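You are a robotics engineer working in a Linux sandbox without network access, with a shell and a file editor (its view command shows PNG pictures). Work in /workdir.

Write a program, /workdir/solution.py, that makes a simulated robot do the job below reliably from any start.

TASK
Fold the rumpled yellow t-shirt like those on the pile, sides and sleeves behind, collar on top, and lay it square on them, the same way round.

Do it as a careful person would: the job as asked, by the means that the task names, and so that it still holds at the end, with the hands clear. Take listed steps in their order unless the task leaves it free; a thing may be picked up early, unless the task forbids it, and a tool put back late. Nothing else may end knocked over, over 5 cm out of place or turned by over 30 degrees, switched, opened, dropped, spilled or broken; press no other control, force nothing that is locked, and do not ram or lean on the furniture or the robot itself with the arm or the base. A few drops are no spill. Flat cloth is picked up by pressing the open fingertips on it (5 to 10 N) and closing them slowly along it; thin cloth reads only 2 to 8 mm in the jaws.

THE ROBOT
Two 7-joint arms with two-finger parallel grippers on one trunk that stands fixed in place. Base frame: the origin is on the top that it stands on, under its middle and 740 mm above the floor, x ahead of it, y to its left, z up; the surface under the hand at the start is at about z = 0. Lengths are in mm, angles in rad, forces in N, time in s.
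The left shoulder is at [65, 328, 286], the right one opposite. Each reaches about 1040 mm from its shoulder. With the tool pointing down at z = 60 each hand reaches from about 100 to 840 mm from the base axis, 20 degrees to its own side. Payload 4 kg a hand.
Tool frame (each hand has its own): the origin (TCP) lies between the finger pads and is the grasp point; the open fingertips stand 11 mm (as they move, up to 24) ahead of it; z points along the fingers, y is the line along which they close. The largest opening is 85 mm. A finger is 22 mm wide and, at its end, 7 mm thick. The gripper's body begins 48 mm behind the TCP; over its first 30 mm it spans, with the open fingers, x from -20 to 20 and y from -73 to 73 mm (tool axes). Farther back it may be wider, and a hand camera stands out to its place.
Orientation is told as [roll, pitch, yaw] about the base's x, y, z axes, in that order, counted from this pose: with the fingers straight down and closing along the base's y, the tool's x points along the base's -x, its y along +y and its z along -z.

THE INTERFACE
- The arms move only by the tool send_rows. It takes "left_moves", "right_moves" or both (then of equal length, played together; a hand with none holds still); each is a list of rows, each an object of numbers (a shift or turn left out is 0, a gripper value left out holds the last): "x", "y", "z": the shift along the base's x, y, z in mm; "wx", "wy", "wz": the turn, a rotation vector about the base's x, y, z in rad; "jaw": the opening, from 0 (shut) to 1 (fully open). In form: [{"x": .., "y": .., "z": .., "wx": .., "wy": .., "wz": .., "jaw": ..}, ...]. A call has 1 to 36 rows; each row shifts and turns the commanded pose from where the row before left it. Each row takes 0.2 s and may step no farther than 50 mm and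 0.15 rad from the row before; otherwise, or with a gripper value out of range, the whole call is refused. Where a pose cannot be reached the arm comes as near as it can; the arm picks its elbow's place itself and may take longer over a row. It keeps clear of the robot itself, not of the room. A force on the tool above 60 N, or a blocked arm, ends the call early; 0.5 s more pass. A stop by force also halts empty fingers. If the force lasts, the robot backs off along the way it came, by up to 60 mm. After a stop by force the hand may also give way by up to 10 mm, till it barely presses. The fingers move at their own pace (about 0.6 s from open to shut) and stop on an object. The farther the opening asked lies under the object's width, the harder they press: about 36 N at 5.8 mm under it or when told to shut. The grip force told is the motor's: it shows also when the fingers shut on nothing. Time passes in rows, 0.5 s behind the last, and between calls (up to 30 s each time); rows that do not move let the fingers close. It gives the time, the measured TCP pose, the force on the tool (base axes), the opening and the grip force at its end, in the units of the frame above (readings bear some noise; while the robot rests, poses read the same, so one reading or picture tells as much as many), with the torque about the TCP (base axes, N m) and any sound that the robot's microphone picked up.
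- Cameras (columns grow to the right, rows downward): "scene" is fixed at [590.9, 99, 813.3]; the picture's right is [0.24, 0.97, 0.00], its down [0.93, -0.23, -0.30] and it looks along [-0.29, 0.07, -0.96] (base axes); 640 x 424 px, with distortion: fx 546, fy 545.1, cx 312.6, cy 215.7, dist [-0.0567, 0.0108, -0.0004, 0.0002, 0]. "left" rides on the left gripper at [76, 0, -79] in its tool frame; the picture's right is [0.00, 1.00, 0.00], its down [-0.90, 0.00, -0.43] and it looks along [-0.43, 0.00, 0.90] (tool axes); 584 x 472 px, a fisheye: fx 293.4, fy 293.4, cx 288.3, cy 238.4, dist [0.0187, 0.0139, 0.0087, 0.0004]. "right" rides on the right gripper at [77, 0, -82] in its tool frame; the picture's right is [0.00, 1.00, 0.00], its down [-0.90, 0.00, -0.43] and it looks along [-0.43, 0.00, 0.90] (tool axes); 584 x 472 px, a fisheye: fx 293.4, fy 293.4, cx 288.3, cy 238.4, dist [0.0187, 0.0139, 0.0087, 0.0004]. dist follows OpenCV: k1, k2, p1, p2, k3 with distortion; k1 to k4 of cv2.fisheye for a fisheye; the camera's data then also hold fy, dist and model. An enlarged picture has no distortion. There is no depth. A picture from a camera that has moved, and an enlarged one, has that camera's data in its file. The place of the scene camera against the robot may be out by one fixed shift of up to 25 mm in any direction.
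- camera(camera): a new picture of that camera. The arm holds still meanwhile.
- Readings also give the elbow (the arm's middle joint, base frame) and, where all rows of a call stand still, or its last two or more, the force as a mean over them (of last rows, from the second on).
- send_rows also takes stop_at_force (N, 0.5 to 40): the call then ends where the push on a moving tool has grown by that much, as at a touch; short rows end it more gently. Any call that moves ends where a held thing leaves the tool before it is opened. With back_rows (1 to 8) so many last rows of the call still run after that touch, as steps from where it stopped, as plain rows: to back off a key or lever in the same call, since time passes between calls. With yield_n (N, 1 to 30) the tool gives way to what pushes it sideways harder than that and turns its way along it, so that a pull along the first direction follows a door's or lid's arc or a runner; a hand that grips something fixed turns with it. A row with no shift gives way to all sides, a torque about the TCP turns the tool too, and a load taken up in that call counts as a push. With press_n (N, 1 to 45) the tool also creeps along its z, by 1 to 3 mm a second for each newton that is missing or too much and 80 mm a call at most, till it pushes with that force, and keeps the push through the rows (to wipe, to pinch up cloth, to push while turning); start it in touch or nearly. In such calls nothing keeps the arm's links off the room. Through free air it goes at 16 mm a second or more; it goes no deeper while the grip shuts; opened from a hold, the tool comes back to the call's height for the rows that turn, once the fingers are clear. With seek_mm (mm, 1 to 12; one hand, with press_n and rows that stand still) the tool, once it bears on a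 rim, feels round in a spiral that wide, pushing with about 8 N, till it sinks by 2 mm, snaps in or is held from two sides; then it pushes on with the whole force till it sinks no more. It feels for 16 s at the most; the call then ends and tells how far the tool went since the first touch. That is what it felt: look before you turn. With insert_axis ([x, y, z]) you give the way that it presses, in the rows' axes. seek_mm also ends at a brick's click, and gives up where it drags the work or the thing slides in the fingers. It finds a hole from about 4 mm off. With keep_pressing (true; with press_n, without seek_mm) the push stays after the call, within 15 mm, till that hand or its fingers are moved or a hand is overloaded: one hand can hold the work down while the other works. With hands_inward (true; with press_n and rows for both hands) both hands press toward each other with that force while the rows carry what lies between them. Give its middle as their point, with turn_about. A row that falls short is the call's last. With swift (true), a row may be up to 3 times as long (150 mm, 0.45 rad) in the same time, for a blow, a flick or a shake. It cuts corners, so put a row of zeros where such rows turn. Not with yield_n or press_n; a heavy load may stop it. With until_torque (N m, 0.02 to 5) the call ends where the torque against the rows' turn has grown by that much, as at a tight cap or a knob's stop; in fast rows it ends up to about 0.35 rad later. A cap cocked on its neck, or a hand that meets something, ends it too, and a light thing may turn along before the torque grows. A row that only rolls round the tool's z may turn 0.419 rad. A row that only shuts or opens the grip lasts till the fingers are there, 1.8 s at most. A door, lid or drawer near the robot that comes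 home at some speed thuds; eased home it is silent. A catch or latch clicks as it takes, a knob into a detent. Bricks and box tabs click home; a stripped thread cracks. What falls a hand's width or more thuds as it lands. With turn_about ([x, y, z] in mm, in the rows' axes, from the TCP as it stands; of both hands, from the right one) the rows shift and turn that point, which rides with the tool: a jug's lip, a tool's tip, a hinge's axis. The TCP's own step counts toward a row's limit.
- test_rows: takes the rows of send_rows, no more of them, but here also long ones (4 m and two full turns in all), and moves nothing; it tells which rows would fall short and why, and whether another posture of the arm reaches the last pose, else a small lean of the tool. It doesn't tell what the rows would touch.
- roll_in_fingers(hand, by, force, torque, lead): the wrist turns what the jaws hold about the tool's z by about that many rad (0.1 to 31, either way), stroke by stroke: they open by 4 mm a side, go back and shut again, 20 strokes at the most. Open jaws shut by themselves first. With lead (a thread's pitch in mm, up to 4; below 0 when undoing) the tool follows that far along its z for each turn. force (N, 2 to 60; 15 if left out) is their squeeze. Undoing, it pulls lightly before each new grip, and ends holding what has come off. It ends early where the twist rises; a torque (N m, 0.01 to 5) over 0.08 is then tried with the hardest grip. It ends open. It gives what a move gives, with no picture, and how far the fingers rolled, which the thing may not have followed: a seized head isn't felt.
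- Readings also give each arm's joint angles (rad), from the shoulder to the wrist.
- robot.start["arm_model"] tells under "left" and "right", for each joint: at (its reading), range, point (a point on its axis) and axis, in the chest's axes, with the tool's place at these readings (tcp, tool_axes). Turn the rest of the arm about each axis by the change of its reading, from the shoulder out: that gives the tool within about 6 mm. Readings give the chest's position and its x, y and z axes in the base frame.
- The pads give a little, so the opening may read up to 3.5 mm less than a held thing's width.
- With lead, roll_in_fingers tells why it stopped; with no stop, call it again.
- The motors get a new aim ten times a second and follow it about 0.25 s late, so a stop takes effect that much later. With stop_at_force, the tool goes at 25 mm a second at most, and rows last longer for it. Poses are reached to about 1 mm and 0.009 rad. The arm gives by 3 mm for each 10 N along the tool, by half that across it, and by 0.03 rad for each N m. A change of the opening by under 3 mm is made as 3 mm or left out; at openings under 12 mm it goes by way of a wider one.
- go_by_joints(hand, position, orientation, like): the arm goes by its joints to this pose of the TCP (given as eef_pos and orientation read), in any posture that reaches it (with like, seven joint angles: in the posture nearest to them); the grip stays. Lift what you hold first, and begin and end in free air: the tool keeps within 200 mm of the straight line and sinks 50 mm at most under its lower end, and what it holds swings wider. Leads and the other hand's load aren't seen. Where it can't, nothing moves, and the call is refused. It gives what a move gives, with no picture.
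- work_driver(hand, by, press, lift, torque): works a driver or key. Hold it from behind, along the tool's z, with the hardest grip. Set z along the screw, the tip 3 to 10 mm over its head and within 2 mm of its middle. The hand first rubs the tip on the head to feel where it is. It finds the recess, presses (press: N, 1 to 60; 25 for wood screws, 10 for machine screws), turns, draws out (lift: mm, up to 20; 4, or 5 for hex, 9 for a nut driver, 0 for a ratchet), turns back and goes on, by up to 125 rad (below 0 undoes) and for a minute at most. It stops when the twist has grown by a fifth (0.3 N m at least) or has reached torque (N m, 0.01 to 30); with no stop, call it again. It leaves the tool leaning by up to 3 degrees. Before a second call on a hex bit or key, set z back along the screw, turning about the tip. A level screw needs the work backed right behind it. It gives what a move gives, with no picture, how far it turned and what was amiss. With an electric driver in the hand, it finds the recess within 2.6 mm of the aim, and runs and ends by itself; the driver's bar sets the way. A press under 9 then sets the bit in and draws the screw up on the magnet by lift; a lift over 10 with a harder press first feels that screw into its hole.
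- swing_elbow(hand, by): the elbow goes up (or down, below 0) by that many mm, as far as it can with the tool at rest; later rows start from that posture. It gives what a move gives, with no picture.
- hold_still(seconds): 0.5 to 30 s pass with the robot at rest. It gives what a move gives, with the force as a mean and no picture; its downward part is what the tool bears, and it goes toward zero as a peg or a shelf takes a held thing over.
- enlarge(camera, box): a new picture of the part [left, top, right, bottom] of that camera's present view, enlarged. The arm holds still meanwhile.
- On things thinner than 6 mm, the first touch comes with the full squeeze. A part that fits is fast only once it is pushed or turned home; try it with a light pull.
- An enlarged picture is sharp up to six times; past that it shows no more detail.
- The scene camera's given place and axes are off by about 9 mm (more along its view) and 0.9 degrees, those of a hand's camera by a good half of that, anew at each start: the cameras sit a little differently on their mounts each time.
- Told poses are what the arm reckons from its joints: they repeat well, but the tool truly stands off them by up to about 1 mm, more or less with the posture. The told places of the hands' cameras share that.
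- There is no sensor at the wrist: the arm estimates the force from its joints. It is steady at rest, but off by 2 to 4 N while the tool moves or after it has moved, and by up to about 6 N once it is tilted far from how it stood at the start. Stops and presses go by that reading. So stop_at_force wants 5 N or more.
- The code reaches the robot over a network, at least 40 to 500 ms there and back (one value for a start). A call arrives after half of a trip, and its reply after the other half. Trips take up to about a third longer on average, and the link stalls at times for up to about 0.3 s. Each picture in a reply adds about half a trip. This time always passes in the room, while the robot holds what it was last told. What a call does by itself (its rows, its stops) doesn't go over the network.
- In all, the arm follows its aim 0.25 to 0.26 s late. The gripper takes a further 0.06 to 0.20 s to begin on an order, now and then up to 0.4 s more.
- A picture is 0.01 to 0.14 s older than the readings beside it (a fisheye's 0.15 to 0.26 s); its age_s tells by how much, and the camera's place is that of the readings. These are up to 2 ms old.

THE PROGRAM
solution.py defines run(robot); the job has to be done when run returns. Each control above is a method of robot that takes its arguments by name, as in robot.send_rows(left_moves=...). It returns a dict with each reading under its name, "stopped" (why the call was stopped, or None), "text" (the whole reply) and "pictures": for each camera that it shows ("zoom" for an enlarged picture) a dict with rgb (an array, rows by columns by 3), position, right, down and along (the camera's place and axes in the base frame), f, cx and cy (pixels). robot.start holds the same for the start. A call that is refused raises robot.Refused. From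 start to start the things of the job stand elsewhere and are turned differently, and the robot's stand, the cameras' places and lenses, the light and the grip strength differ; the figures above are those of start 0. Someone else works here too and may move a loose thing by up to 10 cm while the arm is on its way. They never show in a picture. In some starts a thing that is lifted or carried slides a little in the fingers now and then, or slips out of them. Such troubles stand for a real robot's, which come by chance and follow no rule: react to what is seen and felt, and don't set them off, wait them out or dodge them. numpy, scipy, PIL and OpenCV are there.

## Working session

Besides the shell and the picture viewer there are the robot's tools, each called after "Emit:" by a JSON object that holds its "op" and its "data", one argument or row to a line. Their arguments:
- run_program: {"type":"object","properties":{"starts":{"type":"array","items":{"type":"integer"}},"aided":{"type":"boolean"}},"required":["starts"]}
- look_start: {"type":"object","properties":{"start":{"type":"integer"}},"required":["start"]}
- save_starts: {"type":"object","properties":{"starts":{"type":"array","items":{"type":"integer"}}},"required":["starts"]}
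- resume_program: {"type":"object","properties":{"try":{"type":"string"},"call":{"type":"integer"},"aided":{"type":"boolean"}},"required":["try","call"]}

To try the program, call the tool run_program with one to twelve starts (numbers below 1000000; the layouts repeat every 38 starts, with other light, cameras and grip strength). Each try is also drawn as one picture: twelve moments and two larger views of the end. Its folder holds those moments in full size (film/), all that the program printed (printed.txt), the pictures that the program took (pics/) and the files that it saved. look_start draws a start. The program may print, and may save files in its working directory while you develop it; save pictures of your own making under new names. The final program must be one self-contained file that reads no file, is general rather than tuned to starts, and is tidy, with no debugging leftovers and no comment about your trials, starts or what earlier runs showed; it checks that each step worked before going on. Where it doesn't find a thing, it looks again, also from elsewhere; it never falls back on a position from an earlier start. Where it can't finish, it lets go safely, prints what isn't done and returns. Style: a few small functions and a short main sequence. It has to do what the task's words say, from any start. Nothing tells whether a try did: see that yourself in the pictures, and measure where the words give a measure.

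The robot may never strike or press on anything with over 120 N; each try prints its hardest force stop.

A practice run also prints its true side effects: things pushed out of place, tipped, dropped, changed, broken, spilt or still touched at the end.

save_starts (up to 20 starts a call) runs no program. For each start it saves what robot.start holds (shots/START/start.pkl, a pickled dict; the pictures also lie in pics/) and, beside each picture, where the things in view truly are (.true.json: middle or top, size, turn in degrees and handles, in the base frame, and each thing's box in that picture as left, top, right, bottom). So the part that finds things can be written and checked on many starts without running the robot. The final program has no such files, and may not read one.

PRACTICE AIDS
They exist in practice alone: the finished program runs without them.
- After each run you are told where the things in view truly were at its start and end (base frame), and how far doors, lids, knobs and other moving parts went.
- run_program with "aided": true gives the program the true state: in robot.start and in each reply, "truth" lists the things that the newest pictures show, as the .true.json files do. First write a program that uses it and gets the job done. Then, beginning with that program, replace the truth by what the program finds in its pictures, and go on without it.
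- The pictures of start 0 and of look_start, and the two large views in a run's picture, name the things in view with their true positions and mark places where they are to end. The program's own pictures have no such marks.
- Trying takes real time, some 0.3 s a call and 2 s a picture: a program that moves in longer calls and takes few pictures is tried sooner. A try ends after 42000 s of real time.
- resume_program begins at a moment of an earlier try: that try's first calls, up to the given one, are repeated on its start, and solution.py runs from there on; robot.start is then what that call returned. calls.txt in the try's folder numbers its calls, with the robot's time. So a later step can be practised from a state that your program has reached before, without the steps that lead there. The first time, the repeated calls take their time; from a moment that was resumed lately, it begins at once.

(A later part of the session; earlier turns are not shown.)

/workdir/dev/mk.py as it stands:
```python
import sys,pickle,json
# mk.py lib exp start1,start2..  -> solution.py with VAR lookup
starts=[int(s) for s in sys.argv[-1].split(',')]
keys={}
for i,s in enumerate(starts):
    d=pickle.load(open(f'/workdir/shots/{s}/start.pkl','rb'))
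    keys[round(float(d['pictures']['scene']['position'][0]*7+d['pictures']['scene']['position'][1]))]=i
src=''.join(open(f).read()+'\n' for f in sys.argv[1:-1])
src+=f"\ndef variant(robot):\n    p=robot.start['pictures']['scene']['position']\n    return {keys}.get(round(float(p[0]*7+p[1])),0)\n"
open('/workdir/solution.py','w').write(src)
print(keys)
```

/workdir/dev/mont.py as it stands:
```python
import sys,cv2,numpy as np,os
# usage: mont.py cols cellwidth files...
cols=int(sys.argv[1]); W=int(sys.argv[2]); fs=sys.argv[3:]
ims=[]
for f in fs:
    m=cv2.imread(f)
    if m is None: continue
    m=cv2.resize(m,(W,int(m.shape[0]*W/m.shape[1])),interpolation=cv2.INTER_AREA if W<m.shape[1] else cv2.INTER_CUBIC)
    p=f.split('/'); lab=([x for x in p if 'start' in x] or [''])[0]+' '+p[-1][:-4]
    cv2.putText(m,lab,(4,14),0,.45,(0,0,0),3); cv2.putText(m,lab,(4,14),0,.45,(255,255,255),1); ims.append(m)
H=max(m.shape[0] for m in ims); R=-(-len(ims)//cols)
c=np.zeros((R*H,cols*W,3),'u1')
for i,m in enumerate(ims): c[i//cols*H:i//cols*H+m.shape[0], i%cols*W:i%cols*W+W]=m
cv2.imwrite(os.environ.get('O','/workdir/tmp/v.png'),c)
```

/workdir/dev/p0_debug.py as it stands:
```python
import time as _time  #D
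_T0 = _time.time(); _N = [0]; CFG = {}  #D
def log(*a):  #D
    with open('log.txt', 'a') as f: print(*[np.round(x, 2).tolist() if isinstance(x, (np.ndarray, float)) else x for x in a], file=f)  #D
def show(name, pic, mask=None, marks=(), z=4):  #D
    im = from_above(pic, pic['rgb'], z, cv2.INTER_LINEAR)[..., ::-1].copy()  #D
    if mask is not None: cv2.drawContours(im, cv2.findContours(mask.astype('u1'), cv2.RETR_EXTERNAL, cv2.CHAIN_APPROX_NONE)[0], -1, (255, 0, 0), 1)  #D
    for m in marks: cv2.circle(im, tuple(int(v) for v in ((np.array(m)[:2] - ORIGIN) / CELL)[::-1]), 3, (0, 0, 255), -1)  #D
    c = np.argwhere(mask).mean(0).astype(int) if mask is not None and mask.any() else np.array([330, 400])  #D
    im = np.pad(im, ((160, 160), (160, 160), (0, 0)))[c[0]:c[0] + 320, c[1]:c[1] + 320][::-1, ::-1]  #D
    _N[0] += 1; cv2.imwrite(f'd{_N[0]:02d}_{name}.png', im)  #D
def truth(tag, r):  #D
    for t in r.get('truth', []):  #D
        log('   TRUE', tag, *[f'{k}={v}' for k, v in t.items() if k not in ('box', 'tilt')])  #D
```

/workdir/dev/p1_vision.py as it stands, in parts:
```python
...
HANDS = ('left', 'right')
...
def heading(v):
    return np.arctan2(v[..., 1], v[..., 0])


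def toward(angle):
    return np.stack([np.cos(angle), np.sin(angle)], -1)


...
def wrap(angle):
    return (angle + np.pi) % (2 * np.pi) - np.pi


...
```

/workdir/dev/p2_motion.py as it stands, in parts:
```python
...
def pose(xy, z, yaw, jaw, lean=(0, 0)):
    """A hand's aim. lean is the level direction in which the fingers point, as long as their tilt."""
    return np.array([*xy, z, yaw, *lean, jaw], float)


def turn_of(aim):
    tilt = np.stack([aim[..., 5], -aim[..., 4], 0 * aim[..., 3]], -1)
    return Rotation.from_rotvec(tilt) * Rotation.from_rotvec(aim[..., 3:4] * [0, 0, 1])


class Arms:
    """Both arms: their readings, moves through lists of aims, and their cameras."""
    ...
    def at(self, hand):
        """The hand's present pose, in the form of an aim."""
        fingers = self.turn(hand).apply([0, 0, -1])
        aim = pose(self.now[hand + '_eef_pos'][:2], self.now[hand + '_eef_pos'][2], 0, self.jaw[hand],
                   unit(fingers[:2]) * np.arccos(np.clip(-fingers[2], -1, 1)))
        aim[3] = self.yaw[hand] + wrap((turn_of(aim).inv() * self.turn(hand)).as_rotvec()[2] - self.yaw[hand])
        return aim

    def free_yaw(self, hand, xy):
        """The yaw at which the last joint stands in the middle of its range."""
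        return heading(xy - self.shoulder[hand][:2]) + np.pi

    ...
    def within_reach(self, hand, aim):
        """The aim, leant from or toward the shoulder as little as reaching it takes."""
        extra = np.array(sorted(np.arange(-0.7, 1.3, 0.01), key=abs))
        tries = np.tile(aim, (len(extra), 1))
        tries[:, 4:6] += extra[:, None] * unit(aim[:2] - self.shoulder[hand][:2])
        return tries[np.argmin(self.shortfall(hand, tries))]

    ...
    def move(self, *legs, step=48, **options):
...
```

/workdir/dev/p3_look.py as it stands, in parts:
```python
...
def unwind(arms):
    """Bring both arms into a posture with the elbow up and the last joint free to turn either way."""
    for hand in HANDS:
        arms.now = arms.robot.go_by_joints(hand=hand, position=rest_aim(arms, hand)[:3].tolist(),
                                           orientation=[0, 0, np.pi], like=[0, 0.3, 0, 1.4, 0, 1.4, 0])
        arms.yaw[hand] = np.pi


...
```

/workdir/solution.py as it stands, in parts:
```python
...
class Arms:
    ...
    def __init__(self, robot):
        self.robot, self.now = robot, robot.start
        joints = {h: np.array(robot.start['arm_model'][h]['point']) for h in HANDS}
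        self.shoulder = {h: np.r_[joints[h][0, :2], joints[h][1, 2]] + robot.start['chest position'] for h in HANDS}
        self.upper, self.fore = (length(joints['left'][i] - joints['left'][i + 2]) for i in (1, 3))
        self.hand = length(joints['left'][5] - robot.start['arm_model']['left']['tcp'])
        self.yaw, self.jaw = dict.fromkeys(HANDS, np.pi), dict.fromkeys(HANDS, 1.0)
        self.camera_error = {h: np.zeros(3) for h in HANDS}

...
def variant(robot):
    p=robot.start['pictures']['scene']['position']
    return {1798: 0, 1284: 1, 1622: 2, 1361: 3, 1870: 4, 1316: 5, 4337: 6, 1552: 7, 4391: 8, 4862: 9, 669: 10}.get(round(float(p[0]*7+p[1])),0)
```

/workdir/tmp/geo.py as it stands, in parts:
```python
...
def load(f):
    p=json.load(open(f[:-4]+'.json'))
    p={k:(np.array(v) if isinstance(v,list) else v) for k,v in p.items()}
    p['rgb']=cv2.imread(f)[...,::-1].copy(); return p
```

View /workdir/tmp/v.png

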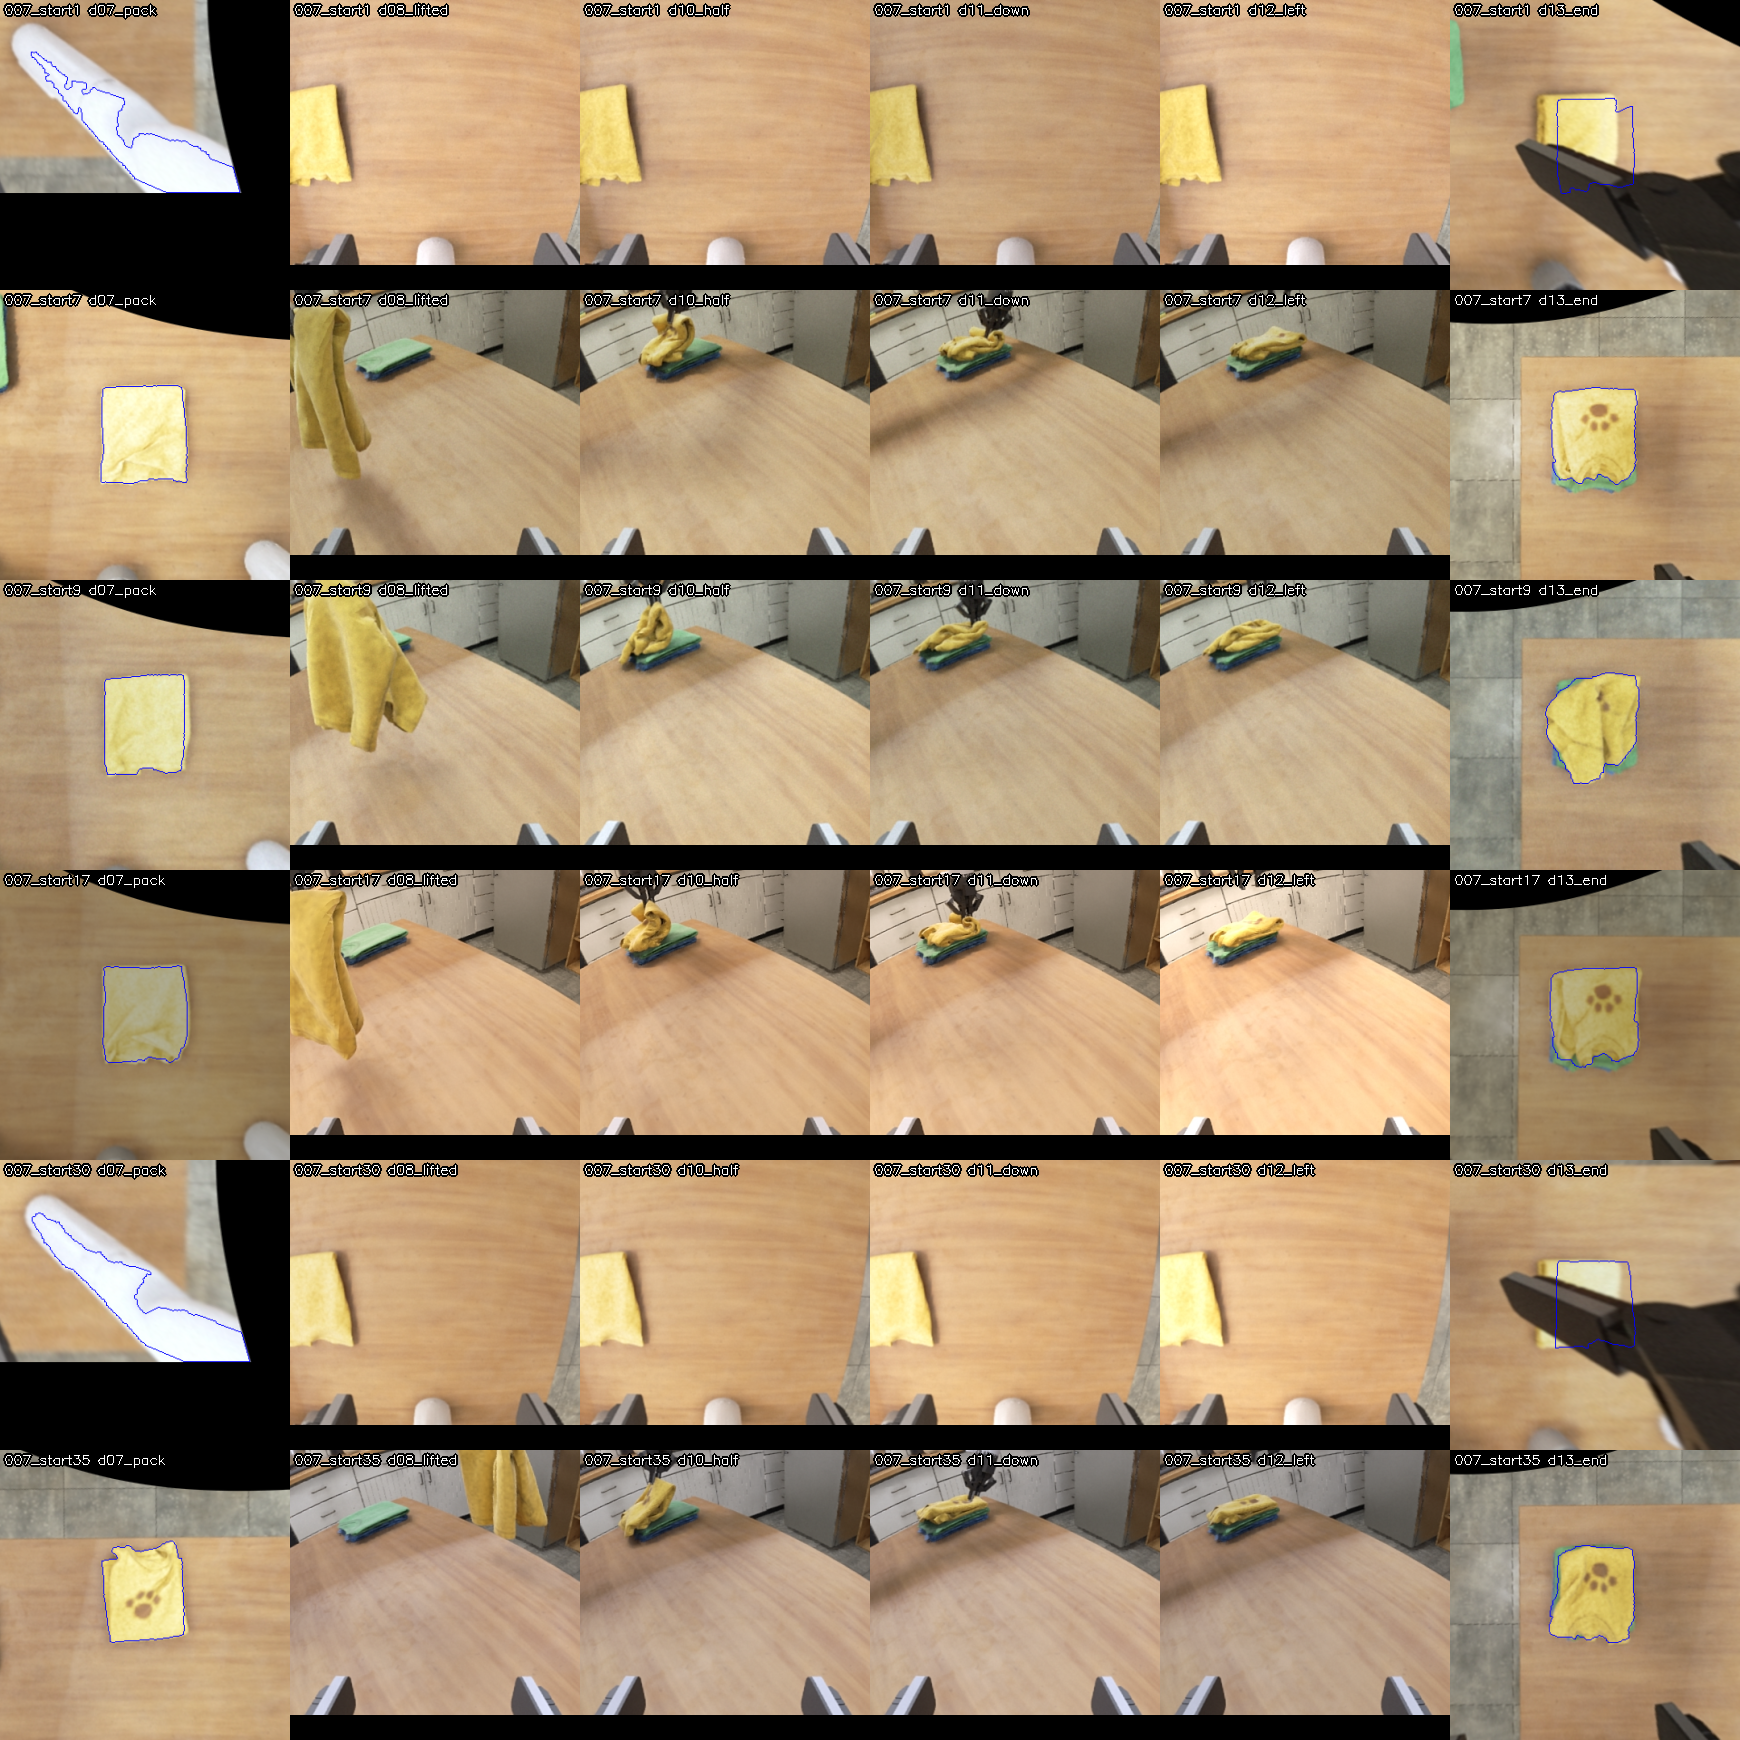

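View /workdir/tmp/v2.png

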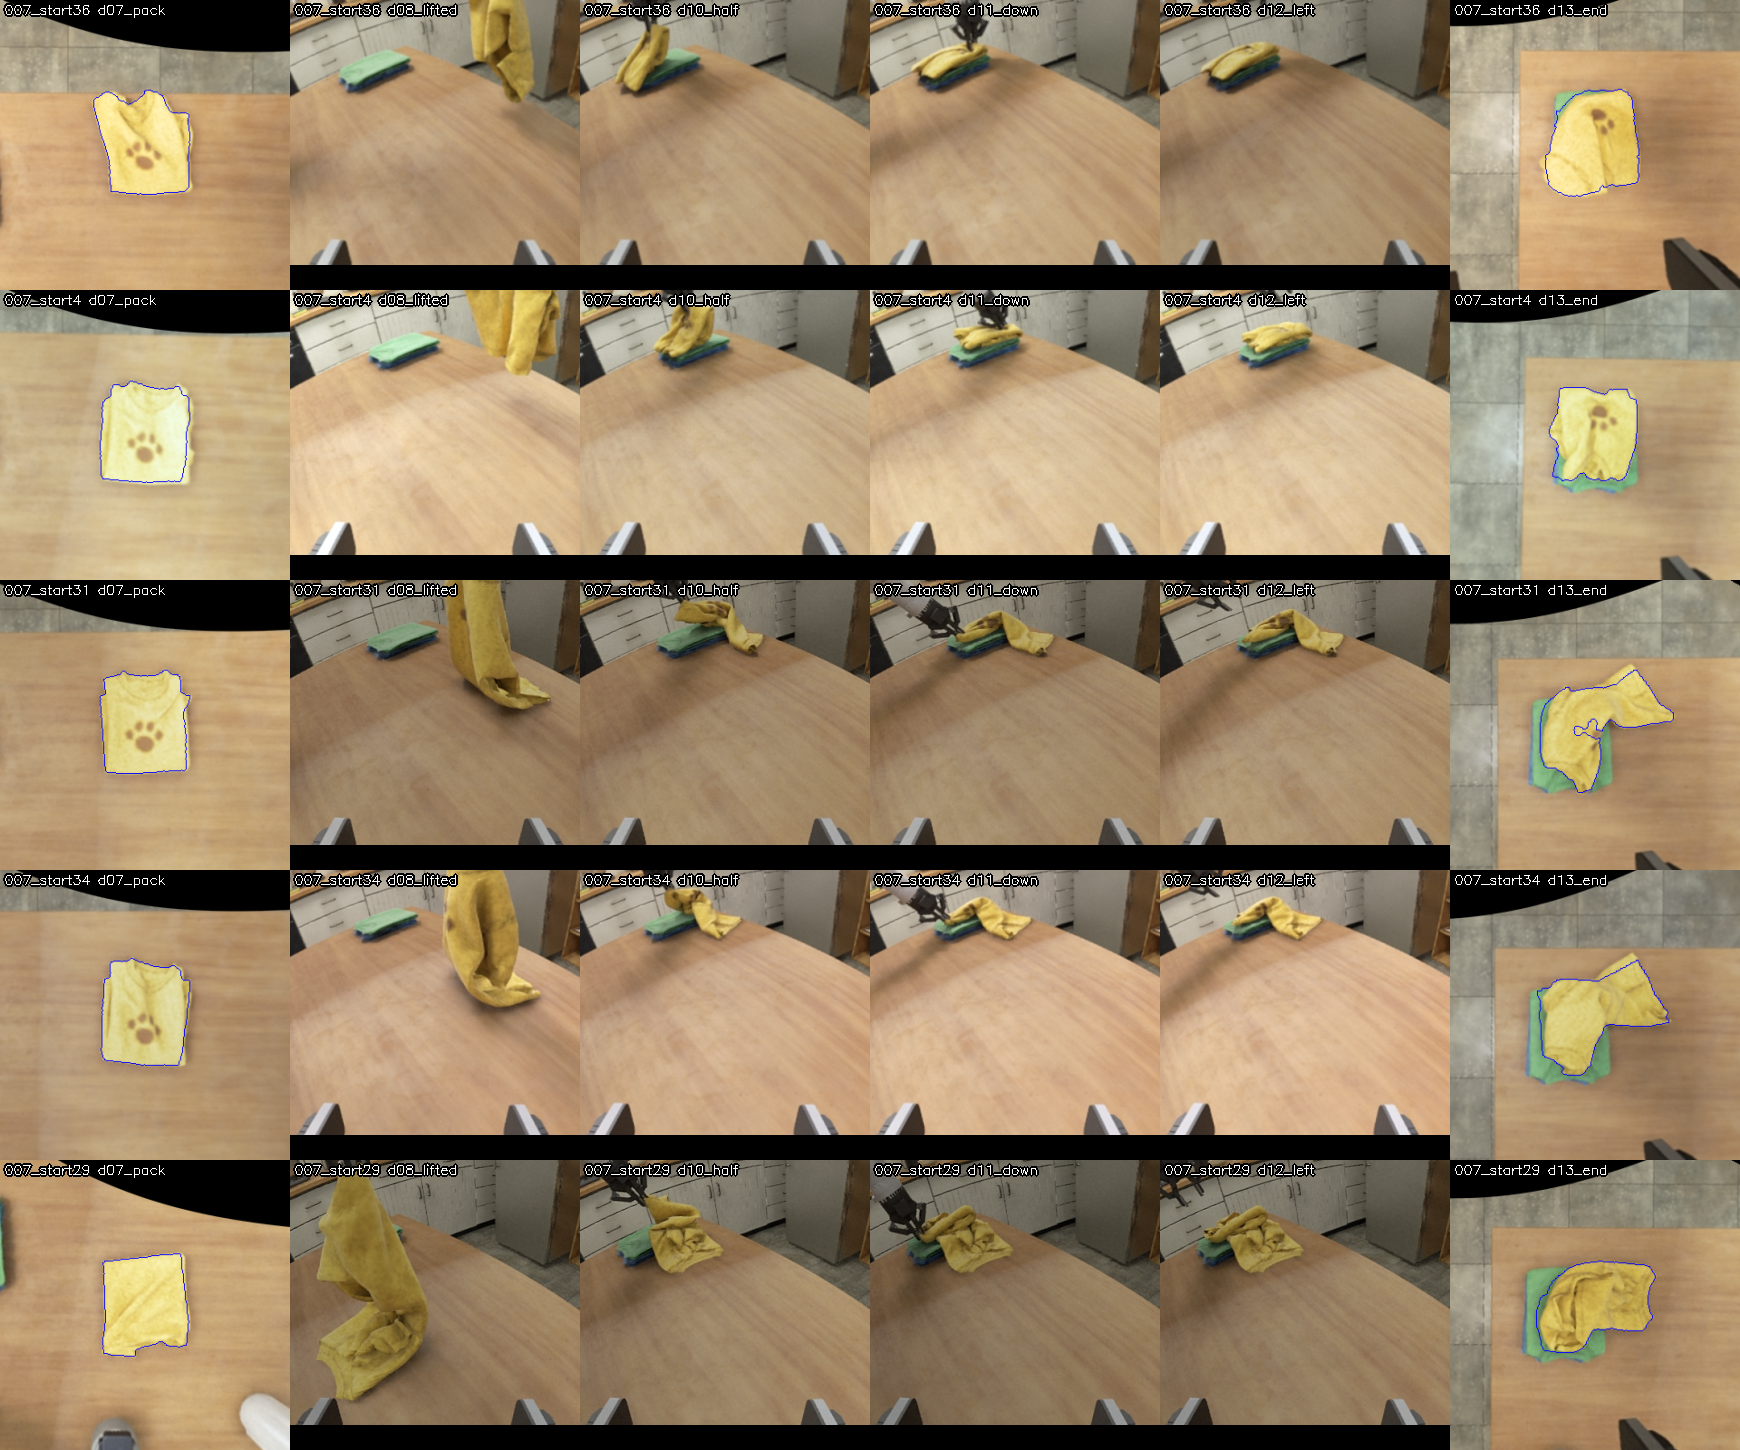

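```bash
cd /workdir; python3 dev/mont.py 3 520 runs/007_start{7,17,35,9,36,4}/z_end.png; grep -h 'TRUE \(pack\|end\|strip\)' runs/007_start{7,35}/log.txt | cut -c1-330; ls runs/007_start7/pics | tail -5; ls runs/007_start7/film
```

```text
   TRUE strip name=yellow t-shirt centre=[442.0, -54.0, 8.0] corners=[[234.0, -125.0, 2.0], [668.0, -136.0, 2.0], [662.0, 42.0, 11.0], [248.0, 17.0, 6.0]] top_z=37.0 own_corners=[[658.0, -18.0, 12.0], [661.0, -139.0, 16.0], [359.0, -85.0, 23.0], [329.0, -18.0, 18.0]] lies_open=0.49 neck=[246.0, -70.0, 2.0]
   TRUE pack name=yellow t-shirt centre=[357.0, -52.0, 14.0] corners=[[239.0, -151.0, 13.0], [451.0, -131.0, 14.0], [446.0, 35.0, 11.0], [235.0, 36.0, 10.0]] top_z=45.0 own_corners=[[231.0, -25.0, 2.0], [235.0, -146.0, 4.0], [377.0, -82.0, 22.0], [347.0, -13.0, 17.0]] lies_open=0.28 neck=[263.0, -64.0, 2.0]
   TRUE end name=yellow t-shirt centre=[572.0, 327.0, 59.0] corners=[[472.0, 263.0, 64.0], [660.0, 244.0, 55.0], [652.0, 419.0, 69.0], [464.0, 402.0, 62.0]] top_z=88.0 own_corners=[[469.0, 296.0, 49.0], [466.0, 387.0, 56.0], [586.0, 361.0, 48.0], [554.0, 286.0, 62.0]] lies_open=0.24 neck=[471.0, 328.0, 53.0]
   TRUE strip name=yellow t-shirt centre=[447.0, -53.0, 8.0] corners=[[261.0, -139.0, 7.0], [674.0, -126.0, 12.0], [667.0, 45.0, 10.0], [252.0, 21.0, 11.0]] top_z=38.0 own_corners=[[669.0, -27.0, 11.0], [665.0, -85.0, 21.0], [359.0, -96.0, 16.0], [364.0, -41.0, 11.0]] lies_open=0.49 neck=[250.0, -54.0, 2.0]
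   TRUE pack name=yellow t-shirt centre=[571.0, -49.0, 15.0] corners=[[483.0, -138.0, 3.0], [683.0, -118.0, 13.0], [644.0, 45.0, 10.0], [467.0, 26.0, 21.0]] top_z=44.0 own_corners=[[647.0, -28.0, 10.0], [645.0, -78.0, 9.0], [596.0, -81.0, 12.0], [561.0, 6.0, 17.0]] lies_open=0.24 neck=[669.0, -63.0, 19.0]
   TRUE end name=yellow t-shirt centre=[490.0, 375.0, 60.0] corners=[[588.0, 296.0, 55.0], [578.0, 443.0, 43.0], [401.0, 480.0, 47.0], [386.0, 311.0, 71.0]] top_z=92.0 own_corners=[[407.0, 370.0, 65.0], [416.0, 382.0, 52.0], [456.0, 421.0, 63.0], [478.0, 324.0, 60.0]] lies_open=0.23 neck=[387.0, 388.0, 64.0]
   TRUE end name=folded green t-shirt centre=[487.0, 377.0, 31.0] size=[189.0, 229.0, 21.0] yaw=91.0 foot_top_z=[21.0, 42.0]
107_left.png
108_right.json
108_right.png
109_zoom.json
109_zoom.png
00_0s.png
01_16s.png
02_37s.png
03_51s.png
04_68s.png
05_81s.png
06_101s.png
07_113s.png
08_144s.png
09_165s.png
10_197s.png
11_215s.png
```

View /workdir/tmp/v.png

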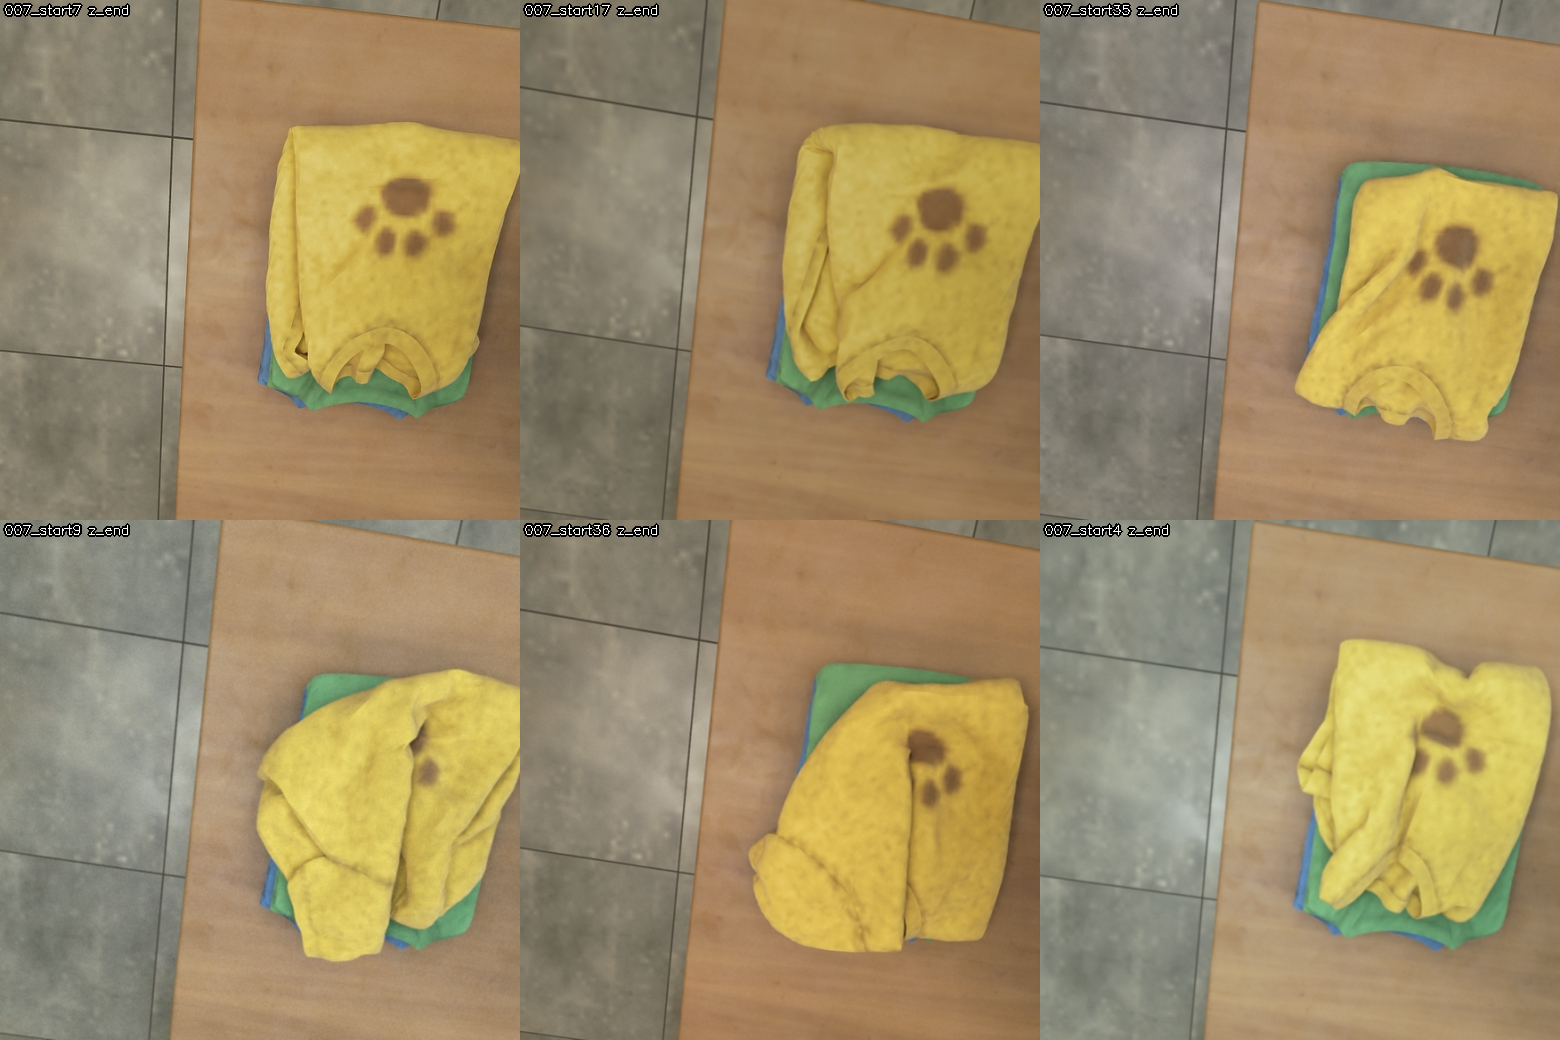

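```bash
cd /workdir/dev; cat > e6.py <<'E'

def run(robot):
    import pickle
    var = variant(robot); rng = np.random.default_rng(var)
    arms = Arms(robot); unwind(arms)
    data = []
    for k in range(450):
        if k % 3 == 2:
            h = HANDS[rng.integers(2)]
            xy = np.array([rng.uniform(-30, 330), rng.uniform(-520, 520)])
            aims = {h: pose(xy, 30 if rng.random() < .7 else rng.uniform(30, 470), arms.free_yaw(h, xy) + rng.uniform(-1.8, 1.8), rng.choice([0, .55]), toward(rng.uniform(0, 7)) * rng.choice([0, 0, .3]))}
            o = HANDS[1 - HANDS.index(h)]
            aims[o] = pose(arms.shoulder[o][:2] + [250, 250 * np.sign(arms.shoulder[o][1])], 300, np.pi, 1)
        else:
            c = np.array([rng.uniform(220, 700), rng.uniform(-350, 450)]); sep = rng.choice([120, 150, 150, 300, 300, 400])
            mid = np.mean([heading(c - arms.shoulder[h][:2]) for h in HANDS]) + np.pi / 2
            line = toward(mid + rng.choice([-1, 1]) * rng.uniform(.3 if sep < 200 else 1.0, 2.0)); z = 30 if rng.random() < .65 else rng.uniform(30, 470)
            aims = {}
            for h, s in zip(HANDS, (1, -1)):
                xy = c + s * line * sep / 2; free = arms.free_yaw(h, xy)
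                yaw = free + wrap(heading(-s * line) - free) + rng.uniform(-1, 1) * (0.8 if sep < 200 else 1.6)
                aims[h] = pose(xy, z, np.clip(yaw, free - 2.4, free + 2.4), rng.choice([0, .55]), toward(rng.uniform(0, 7)) * rng.choice([0, 0, .3]))
        aims = {h: arms.within_reach(h, a) for h, a in aims.items()}
        rows = {}
        for h in HANDS:
            p = np.linspace(arms.at(h), aims[h], 13); p = np.array([p[0]] + [arms.within_reach(h, a) for a in p[1:]])
            st = np.hstack([np.diff(p[:, :3], axis=0), (turn_of(p[1:]) * turn_of(p[:-1]).inv()).as_rotvec()])
            rows[h + '_moves'] = [dict(zip(('x', 'y', 'z', 'wx', 'wy', 'wz', 'jaw'), [*map(float, s), float(aims[h][6])])) for s in st]
            aims[h] = p
        try:
            r = robot.test_rows(**rows)
            data.append((aims, r['text']))
        except robot.Refused as e:
            data.append((aims, 'REFUSED ' + str(e)))
        if k == 0: log(r.keys())
    pickle.dump(data, open('probe.pkl', 'wb'))
    real = []
    for k in range(25):
        c = np.array([rng.uniform(300, 620), rng.uniform(-250, 350)]); line = toward(np.pi / 2 + rng.uniform(-1.3, 1.3))
        arms.move({h: pose(c + s * line * 150, rng.uniform(180, 400), arms.free_yaw(h, c + s * line * 150) + rng.uniform(-1.5, 1.5), 0.5) for h, s in zip(HANDS, (1, -1))})
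        real.append({h: (arms.at(h), np.array(arms.now[h + '_elbow']), arms.now['text']) for h in HANDS})
    pickle.dump(real, open('real.pkl', 'wb'))
E
python3 mk.py p1_vision.py p0_debug.py p2_motion.py p3_look.py e6.py 1,7,9,17,30,35,36,4
```

```text
{1798: 0, 1284: 1, 1622: 2, 1361: 3, 1870: 4, 1316: 5, 4337: 6, 1552: 7}
```

Emit:
{"op": "run_program", "data": {
  "starts": [1,7,9,17,30,35,36,4],
  "aided": true
}}

```text
start 1: the program ran to its end; ended at 202 s after 477 calls; force stops 0; side effects: none; picture: runs/008_start1/film.png
truly, at the start (base frame, mm): yellow t-shirt middle [508.0, -63.0, 32.0], its own corners (two of the hem, then the upper outer ends) [[428.0, -61.0, 1.0], [501.0, -59.0, 1.0], [550.0, -165.0, 1.0], [459.0, 18.0, 1.0]], the middle of its top edge [590.0, -92.0, 5.0], 21% lying open; folded green t-shirt middle [537.0, 327.0, 31.0], turned 91.0 degrees; folded blue t-shirt middle [526.0, 334.0, 10.0], turned 89.0 degrees
truly, at the end (base frame, mm): yellow t-shirt middle [508.0, -63.0, 32.0], its own corners (two of the hem, then the upper outer ends) [[428.0, -61.0, 1.0], [501.0, -59.0, 1.0], [550.0, -165.0, 1.0], [459.0, 18.0, 1.0]], the middle of its top edge [590.0, -92.0, 5.0], 21% lying open

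start 7: the program ran to its end; ended at 241 s after 477 calls; force stops 1, the hardest at 61 N; side effects: none; picture: runs/008_start7/film.png
truly, at the start (base frame, mm): yellow t-shirt middle [540.0, -66.0, 32.0], its own corners (two of the hem, then the upper outer ends) [[463.0, -88.0, 1.0], [533.0, -64.0, 1.0], [609.0, -152.0, 1.0], [470.0, -3.0, 1.0]], the middle of its top edge [627.0, -70.0, 5.0], 21% lying open; folded green t-shirt middle [537.0, 326.0, 31.0], turned 91.0 degrees; folded blue t-shirt middle [526.0, 334.0, 10.0], turned 89.0 degrees
truly, at the end (base frame, mm): yellow t-shirt middle [540.0, -66.0, 32.0], its own corners (two of the hem, then the upper outer ends) [[463.0, -88.0, 1.0], [533.0, -64.0, 1.0], [609.0, -152.0, 1.0], [470.0, -3.0, 1.0]], the middle of its top edge [627.0, -70.0, 5.0], 21% lying open; folded green t-shirt middle [537.0, 326.0, 31.0], turned 91.0 degrees

start 9: the program ran to its end; ended at 235 s after 477 calls; force stops 0; side effects: none; picture: runs/008_start9/film.png
truly, at the start (base frame, mm): yellow t-shirt middle [413.0, 35.0, 32.0], its own corners (two of the hem, then the upper outer ends) [[336.0, 19.0, 1.0], [406.0, 38.0, 1.0], [478.0, -54.0, 1.0], [347.0, 103.0, 1.0]], the middle of its top edge [500.0, 26.0, 5.0], 21% lying open; folded green t-shirt middle [487.0, 377.0, 31.0], turned 91.0 degrees; folded blue t-shirt middle [476.0, 384.0, 10.0], turned 89.0 degrees
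truly, at the end (base frame, mm): yellow t-shirt middle [413.0, 35.0, 32.0], its own corners (two of the hem, then the upper outer ends) [[336.0, 19.0, 1.0], [406.0, 38.0, 1.0], [478.0, -54.0, 1.0], [347.0, 103.0, 1.0]], the middle of its top edge [500.0, 26.0, 5.0], 21% lying open; folded green t-shirt middle [487.0, 377.0, 31.0], turned 91.0 degrees; folded blue t-shirt middle [476.0, 384.0, 10.0], turned 89.0 degrees

start 17: the program ran to its end; ended at 154 s after 477 calls; force stops 0; side effects: none; picture: runs/008_start17/film.png
truly, at the start (base frame, mm): yellow t-shirt middle [461.0, -48.0, 32.0], its own corners (two of the hem, then the upper outer ends) [[387.0, -20.0, 1.0], [457.0, -42.0, 1.0], [466.0, -158.0, 1.0], [443.0, 45.0, 1.0]], the middle of its top edge [529.0, -103.0, 5.0], 21% lying open; folded green t-shirt middle [487.0, 377.0, 31.0], turned 91.0 degrees; folded blue t-shirt middle [476.0, 384.0, 10.0], turned 89.0 degrees
truly, at the end (base frame, mm): yellow t-shirt middle [461.0, -48.0, 32.0], its own corners (two of the hem, then the upper outer ends) [[387.0, -20.0, 1.0], [457.0, -42.0, 1.0], [466.0, -158.0, 1.0], [443.0, 45.0, 1.0]], the middle of its top edge [529.0, -103.0, 5.0], 21% lying open

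start 30: the program ran to its end; ended at 200 s after 477 calls; force stops 0; side effects: none; picture: runs/008_start30/film.png
truly, at the start (base frame, mm): yellow t-shirt middle [526.0, 23.0, 32.0], its own corners (two of the hem, then the upper outer ends) [[448.0, 10.0, 1.0], [519.0, 26.0, 1.0], [586.0, -69.0, 1.0], [463.0, 94.0, 1.0]], the middle of its top edge [612.0, 10.0, 5.0], 21% lying open; folded green t-shirt middle [487.0, 377.0, 31.0], turned 91.0 degrees; folded blue t-shirt middle [476.0, 384.0, 10.0], turned 89.0 degrees
truly, at the end (base frame, mm): yellow t-shirt middle [526.0, 23.0, 32.0], its own corners (two of the hem, then the upper outer ends) [[448.0, 10.0, 1.0], [519.0, 26.0, 1.0], [586.0, -69.0, 1.0], [463.0, 94.0, 1.0]], the middle of its top edge [612.0, 10.0, 5.0], 21% lying open; folded green t-shirt middle [487.0, 377.0, 31.0], turned 91.0 degrees; folded blue t-shirt middle [476.0, 384.0, 10.0], turned 89.0 degrees

start 35: the program ran to its end; ended at 264 s after 477 calls; force stops 0; side effects: none; picture: runs/008_start35/film.png
truly, at the start (base frame, mm): yellow t-shirt middle [512.0, 51.0, 32.0], its own corners (two of the hem, then the upper outer ends) [[433.0, 61.0, 1.0], [506.0, 56.0, 1.0], [543.0, -55.0, 1.0], [471.0, 137.0, 1.0]], the middle of its top edge [590.0, 14.0, 5.0], 21% lying open; folded green t-shirt middle [487.0, 377.0, 31.0], turned 91.0 degrees; folded blue t-shirt middle [476.0, 384.0, 10.0], turned 89.0 degrees
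truly, at the end (base frame, mm): yellow t-shirt middle [512.0, 51.0, 32.0], its own corners (two of the hem, then the upper outer ends) [[433.0, 61.0, 1.0], [506.0, 56.0, 1.0], [543.0, -55.0, 1.0], [471.0, 137.0, 1.0]], the middle of its top edge [590.0, 14.0, 5.0], 21% lying open; folded green t-shirt middle [487.0, 377.0, 31.0], turned 91.0 degrees; folded blue t-shirt middle [476.0, 384.0, 10.0], turned 89.0 degrees

start 36: the program ran to its end; ended at 175 s after 477 calls; force stops 0; side effects: none; picture: runs/008_start36/film.png
truly, at the start (base frame, mm): yellow t-shirt middle [537.0, 57.0, 32.0], its own corners (two of the hem, then the upper outer ends) [[458.0, 56.0, 1.0], [531.0, 61.0, 1.0], [582.0, -44.0, 1.0], [486.0, 137.0, 1.0]], the middle of its top edge [620.0, 31.0, 5.0], 20% lying open; folded green t-shirt middle [487.0, 377.0, 31.0], turned 91.0 degrees; folded blue t-shirt middle [476.0, 384.0, 10.0], turned 89.0 degrees
truly, at the end (base frame, mm): yellow t-shirt middle [537.0, 57.0, 32.0], its own corners (two of the hem, then the upper outer ends) [[458.0, 56.0, 1.0], [531.0, 61.0, 1.0], [582.0, -44.0, 1.0], [486.0, 137.0, 1.0]], the middle of its top edge [620.0, 31.0, 5.0], 20% lying open

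start 4: the program ran to its end; ended at 140 s after 477 calls; force stops 0; side effects: none; picture: runs/008_start4/film.png
truly, at the start (base frame, mm): yellow t-shirt middle [553.0, 59.0, 32.0], its own corners (two of the hem, then the upper outer ends) [[475.0, 44.0, 1.0], [546.0, 62.0, 1.0], [615.0, -32.0, 1.0], [488.0, 128.0, 1.0]], the middle of its top edge [639.0, 48.0, 5.0], 20% lying open; folded green t-shirt middle [587.0, 376.0, 31.0], turned 91.0 degrees; folded blue t-shirt middle [576.0, 384.0, 10.0], turned 89.0 degrees
truly, at the end (base frame, mm): yellow t-shirt middle [553.0, 59.0, 32.0], its own corners (two of the hem, then the upper outer ends) [[475.0, 44.0, 1.0], [546.0, 62.0, 1.0], [615.0, -32.0, 1.0], [488.0, 128.0, 1.0]], the middle of its top edge [639.0, 48.0, 5.0], 20% lying open; folded green t-shirt middle [587.0, 376.0, 31.0], turned 91.0 degrees; folded blue t-shirt middle [576.0, 384.0, 10.0], turned 89.0 degrees
```

```bash
cd /workdir; grep -h 'stopped\|reach' runs/008_start*/log.txt | cut -c1-330 | head -20; cat > tmp/pr.py <<'E'
import pickle,glob,re,collections,numpy as np,importlib.util
sp=importlib.util.spec_from_file_location('s','/workdir/runs/008_start1/solution.py'); S=importlib.util.module_from_spec(sp); sp.loader.exec_module(S)
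D=[d for f in sorted(glob.glob('/workdir/runs/008_start*/probe.pkl')) for d in pickle.load(open(f,'rb'))]
class R: start=pickle.load(open('/workdir/shots/1/start.pkl','rb'))
A=S.Arms(R)
E
python3 - <<'E'
exec(open('/workdir/tmp/pr.py').read())
c=collections.Counter(re.sub(r'-?[\d.]+','#',t)[:150] for a,t in D)
for k,v in c.most_common(14): print(v,repr(k))
for a,t in D[:12]: print(repr(t[:400]))
print(A.shoulder, R.start['arm_model']['left'])
E
```

```text
dict_keys(['stopped', 'text', 'every row is in reach', 'truth', 'pictures'])
  run[11] t=193.9 r=245 l:[212, -111, 379] F[0, 2, 1] w42.9 r:[468, -266, 324] F[-1, 1, 0] w42.3 left hand out of reach, approached as far as the arm can: row 11 (row 11: the arm would meet the other arm; short by 26.0 mm and 0.07 rad)
dict_keys(['stopped', 'text', 'every row is in reach', 'truth', 'pictures'])
  run[18] t=115.5 r=194 l:[481, 182, 256] F[2, -2, 1] w42.4 r:[476, 68, 287] F[-2, 1, 0] w42.4 stops so far: 1 stopped in row 15 (right hand): the arm was blocked (hand on the other arm); the commanded pose is now the measured one
dict_keys(['stopped', 'text', 'every row is in reach', 'truth', 'pictures'])
  run[9] t=151.9 r=209 l:[494, 145, 278] F[-18, 8, 3] w42.8 r:[484, 19, 209] F[17, -9, -3] w42.8 left hand out of reach, approached as far as the arm can: row 5 (row 5: the arm would meet the other arm; short by 8.0 mm and 0.0 rad)
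  run[9] t=152.8 r=210 l:[494, 140, 283] F[-11, 9, 7] w42.8 r:[496, 16, 215] F[8, -10, -8] w42.8 right hand out of reach, approached as far as the arm can: row 1 (row 1: the arm would meet the other arm; short by 12.0 mm and 0.035 rad)
dict_keys(['stopped', 'text', 'every row is in reach', 'truth', 'pictures'])
  run[22] t=232.3 r=277 l:[496, 195, 314] F[-6, 5, 2] w42.9 r:[562, 86, 262] F[7, -6, -1] w43.3 right hand out of reach, approached as far as the arm can: row 9 (row 9: the arm would meet the other arm; short by 19.0 mm and 0.105 rad)
dict_keys(['stopped', 'text', 'every row is in reach', 'truth', 'pictures'])
dict_keys(['stopped', 'text', 'every row is in reach', 'truth', 'pictures'])
  run[11] t=122.7 r=197 l:[467, -2, 248] F[-1, -1, -1] w42.9 r:[505, -117, 333] F[0, 0, 0] w42.6 left hand out of reach, approached as far as the arm can: row 6 (row 6: the arm would meet the other arm; short by 24.0 mm and 0.035 rad) right hand out of reach, approached as far as the arm can: row 6 (row 6: the arm would meet the
dict_keys(['stopped', 'text', 'every row is in reach', 'truth', 'pictures'])
  run[10] t=154.0 r=213 l:[508, 330, 305] F[0, 0, 2] w42.9 r:[434, 225, 250] F[3, -4, -8] w42.9 stops so far: 1, the hardest at 61 N stopped in row 6 (right hand): the force on the tool passed its limit at 61 N (the readings are from after the stop) (hand on the other arm); the commanded pose is now the measured one
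dict_keys(['stopped', 'text', 'every row is in reach', 'truth', 'pictures'])
2788 'every row is in reach'
207 'left hand would fall short: row # (row #: the arm would meet the other arm; short by # mm and # rad; another posture of the arm reaches the last pose)'
75 'left hand would fall short: row #, # (row #: the arm would meet the other arm; short by # mm and # rad; another posture of the arm reaches the last po'
41 "left hand would fall short: row # (row #: the arm would meet the robot's body; short by # mm and # rad; no clear posture reaches the last pose from he"
41 "right hand would fall short: row # (row #: the arm would meet the robot's body; short by # mm and # rad; no clear posture reaches the last pose from h"
39 "left hand would fall short: row #, # (row #: the arm would meet the robot's body; short by # mm and # rad; no clear posture reaches the last pose from"
35 "left hand would fall short: row #, #, # (row #: the arm would meet the robot's body; short by # mm and # rad; no clear posture reaches the last pose f"
35 "right hand would fall short: row #, # (row #: the arm would meet the robot's body; short by # mm and # rad; no clear posture reaches the last pose fro"
29 'right hand would fall short: row # (row #: the arm would meet the other arm; short by # mm and # rad; another posture of the arm reaches the last pose'
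26 'right hand would fall short: row # (row #: the arm would meet the other arm; short by # mm and # rad; no clear posture reaches the last pose from here'
25 "right hand would fall short: row #, #, # (row #: the arm would meet the robot's body; short by # mm and # rad; no clear posture reaches the last pose "
21 'left hand would fall short: row #, #, # (row #: the arm would meet the other arm; short by # mm and # rad; no clear posture reaches the last pose from'
19 'right hand would fall short: row #, # (row #: the arm would meet the other arm; short by # mm and # rad; no clear posture reaches the last pose from h'
19 'left hand would fall short: row # (row #: the arm would meet the other arm; short by # mm and # rad; no clear posture reaches the last pose from here;'
'every row is in reach'
'every row is in reach'
'every row is in reach'
'every row is in reach'
'every row is in reach'
"left hand would fall short: row 10, 11, 12 (row 10: the arm would meet the robot's body; short by 16.0 mm and 0.017 rad; no clear posture reaches the last pose from here)"
'every row is in reach'
'every row is in reach'
'every row is in reach'
'right hand would fall short: row 11, 12 (row 11: joint 4 at its end (1 is at the shoulder); short by 11.0 mm and 0.052 rad; no clear posture reaches the last pose from here)'
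'right hand would fall short: row 12 (row 12: the arm would meet the other arm; short by 20.0 mm and 0.017 rad; another posture of the arm reaches the last pose)'
"right hand would fall short: row 11, 12 (row 11: the arm would meet the robot's body; short by 11.0 mm and 0.052 rad; another posture of the arm reaches the last pose)"
{'left': array([ 60., 330., 286.]), 'right': array([  60., -330.,  286.])} {'at': [0.0754, 0.35919, -0.5716, 1.51669, 0.19792, 1.32313, 2.4754], 'range': [[-3.05433, 3.05433], [-2.19911, 2.19911], [-3.05433, 3.05433], [0.03491, 2.53073], [-3.05433, 3.05433], [-2.04204, 2.04204], [-3.05433, 3.05433]], 'point': [[60.0, 330.0, -128.3], [60.4, 335.4, 0.0], [134.6, 336.1, 197.0], [204.8, 325.5, 395.1], [360.0, 195.4, 345.4], [440.6, 131.8, 319.5], [440.6, 131.7, 152.0]], 'axis': [[0.0, 0.0, -1.0], [0.0754, 0.9972, 0.0], [0.3506, -0.0265, 0.9362], [0.5684, 0.8005, -0.1902], [0.7622, -0.5994, -0.2446], [0.6182, 0.786, 0.0004], [0.0006, 0.0, -1.0]], 'slides': [False, False, False, False, False, False, False], 'tcp': [440.7, 131.7, 10.0], 'tool_axes': [[-1.0, 0.0003, -0.0006], [0.0003, 1.0, 0.0], [0.0006, 0.0, -1.0]]}
```

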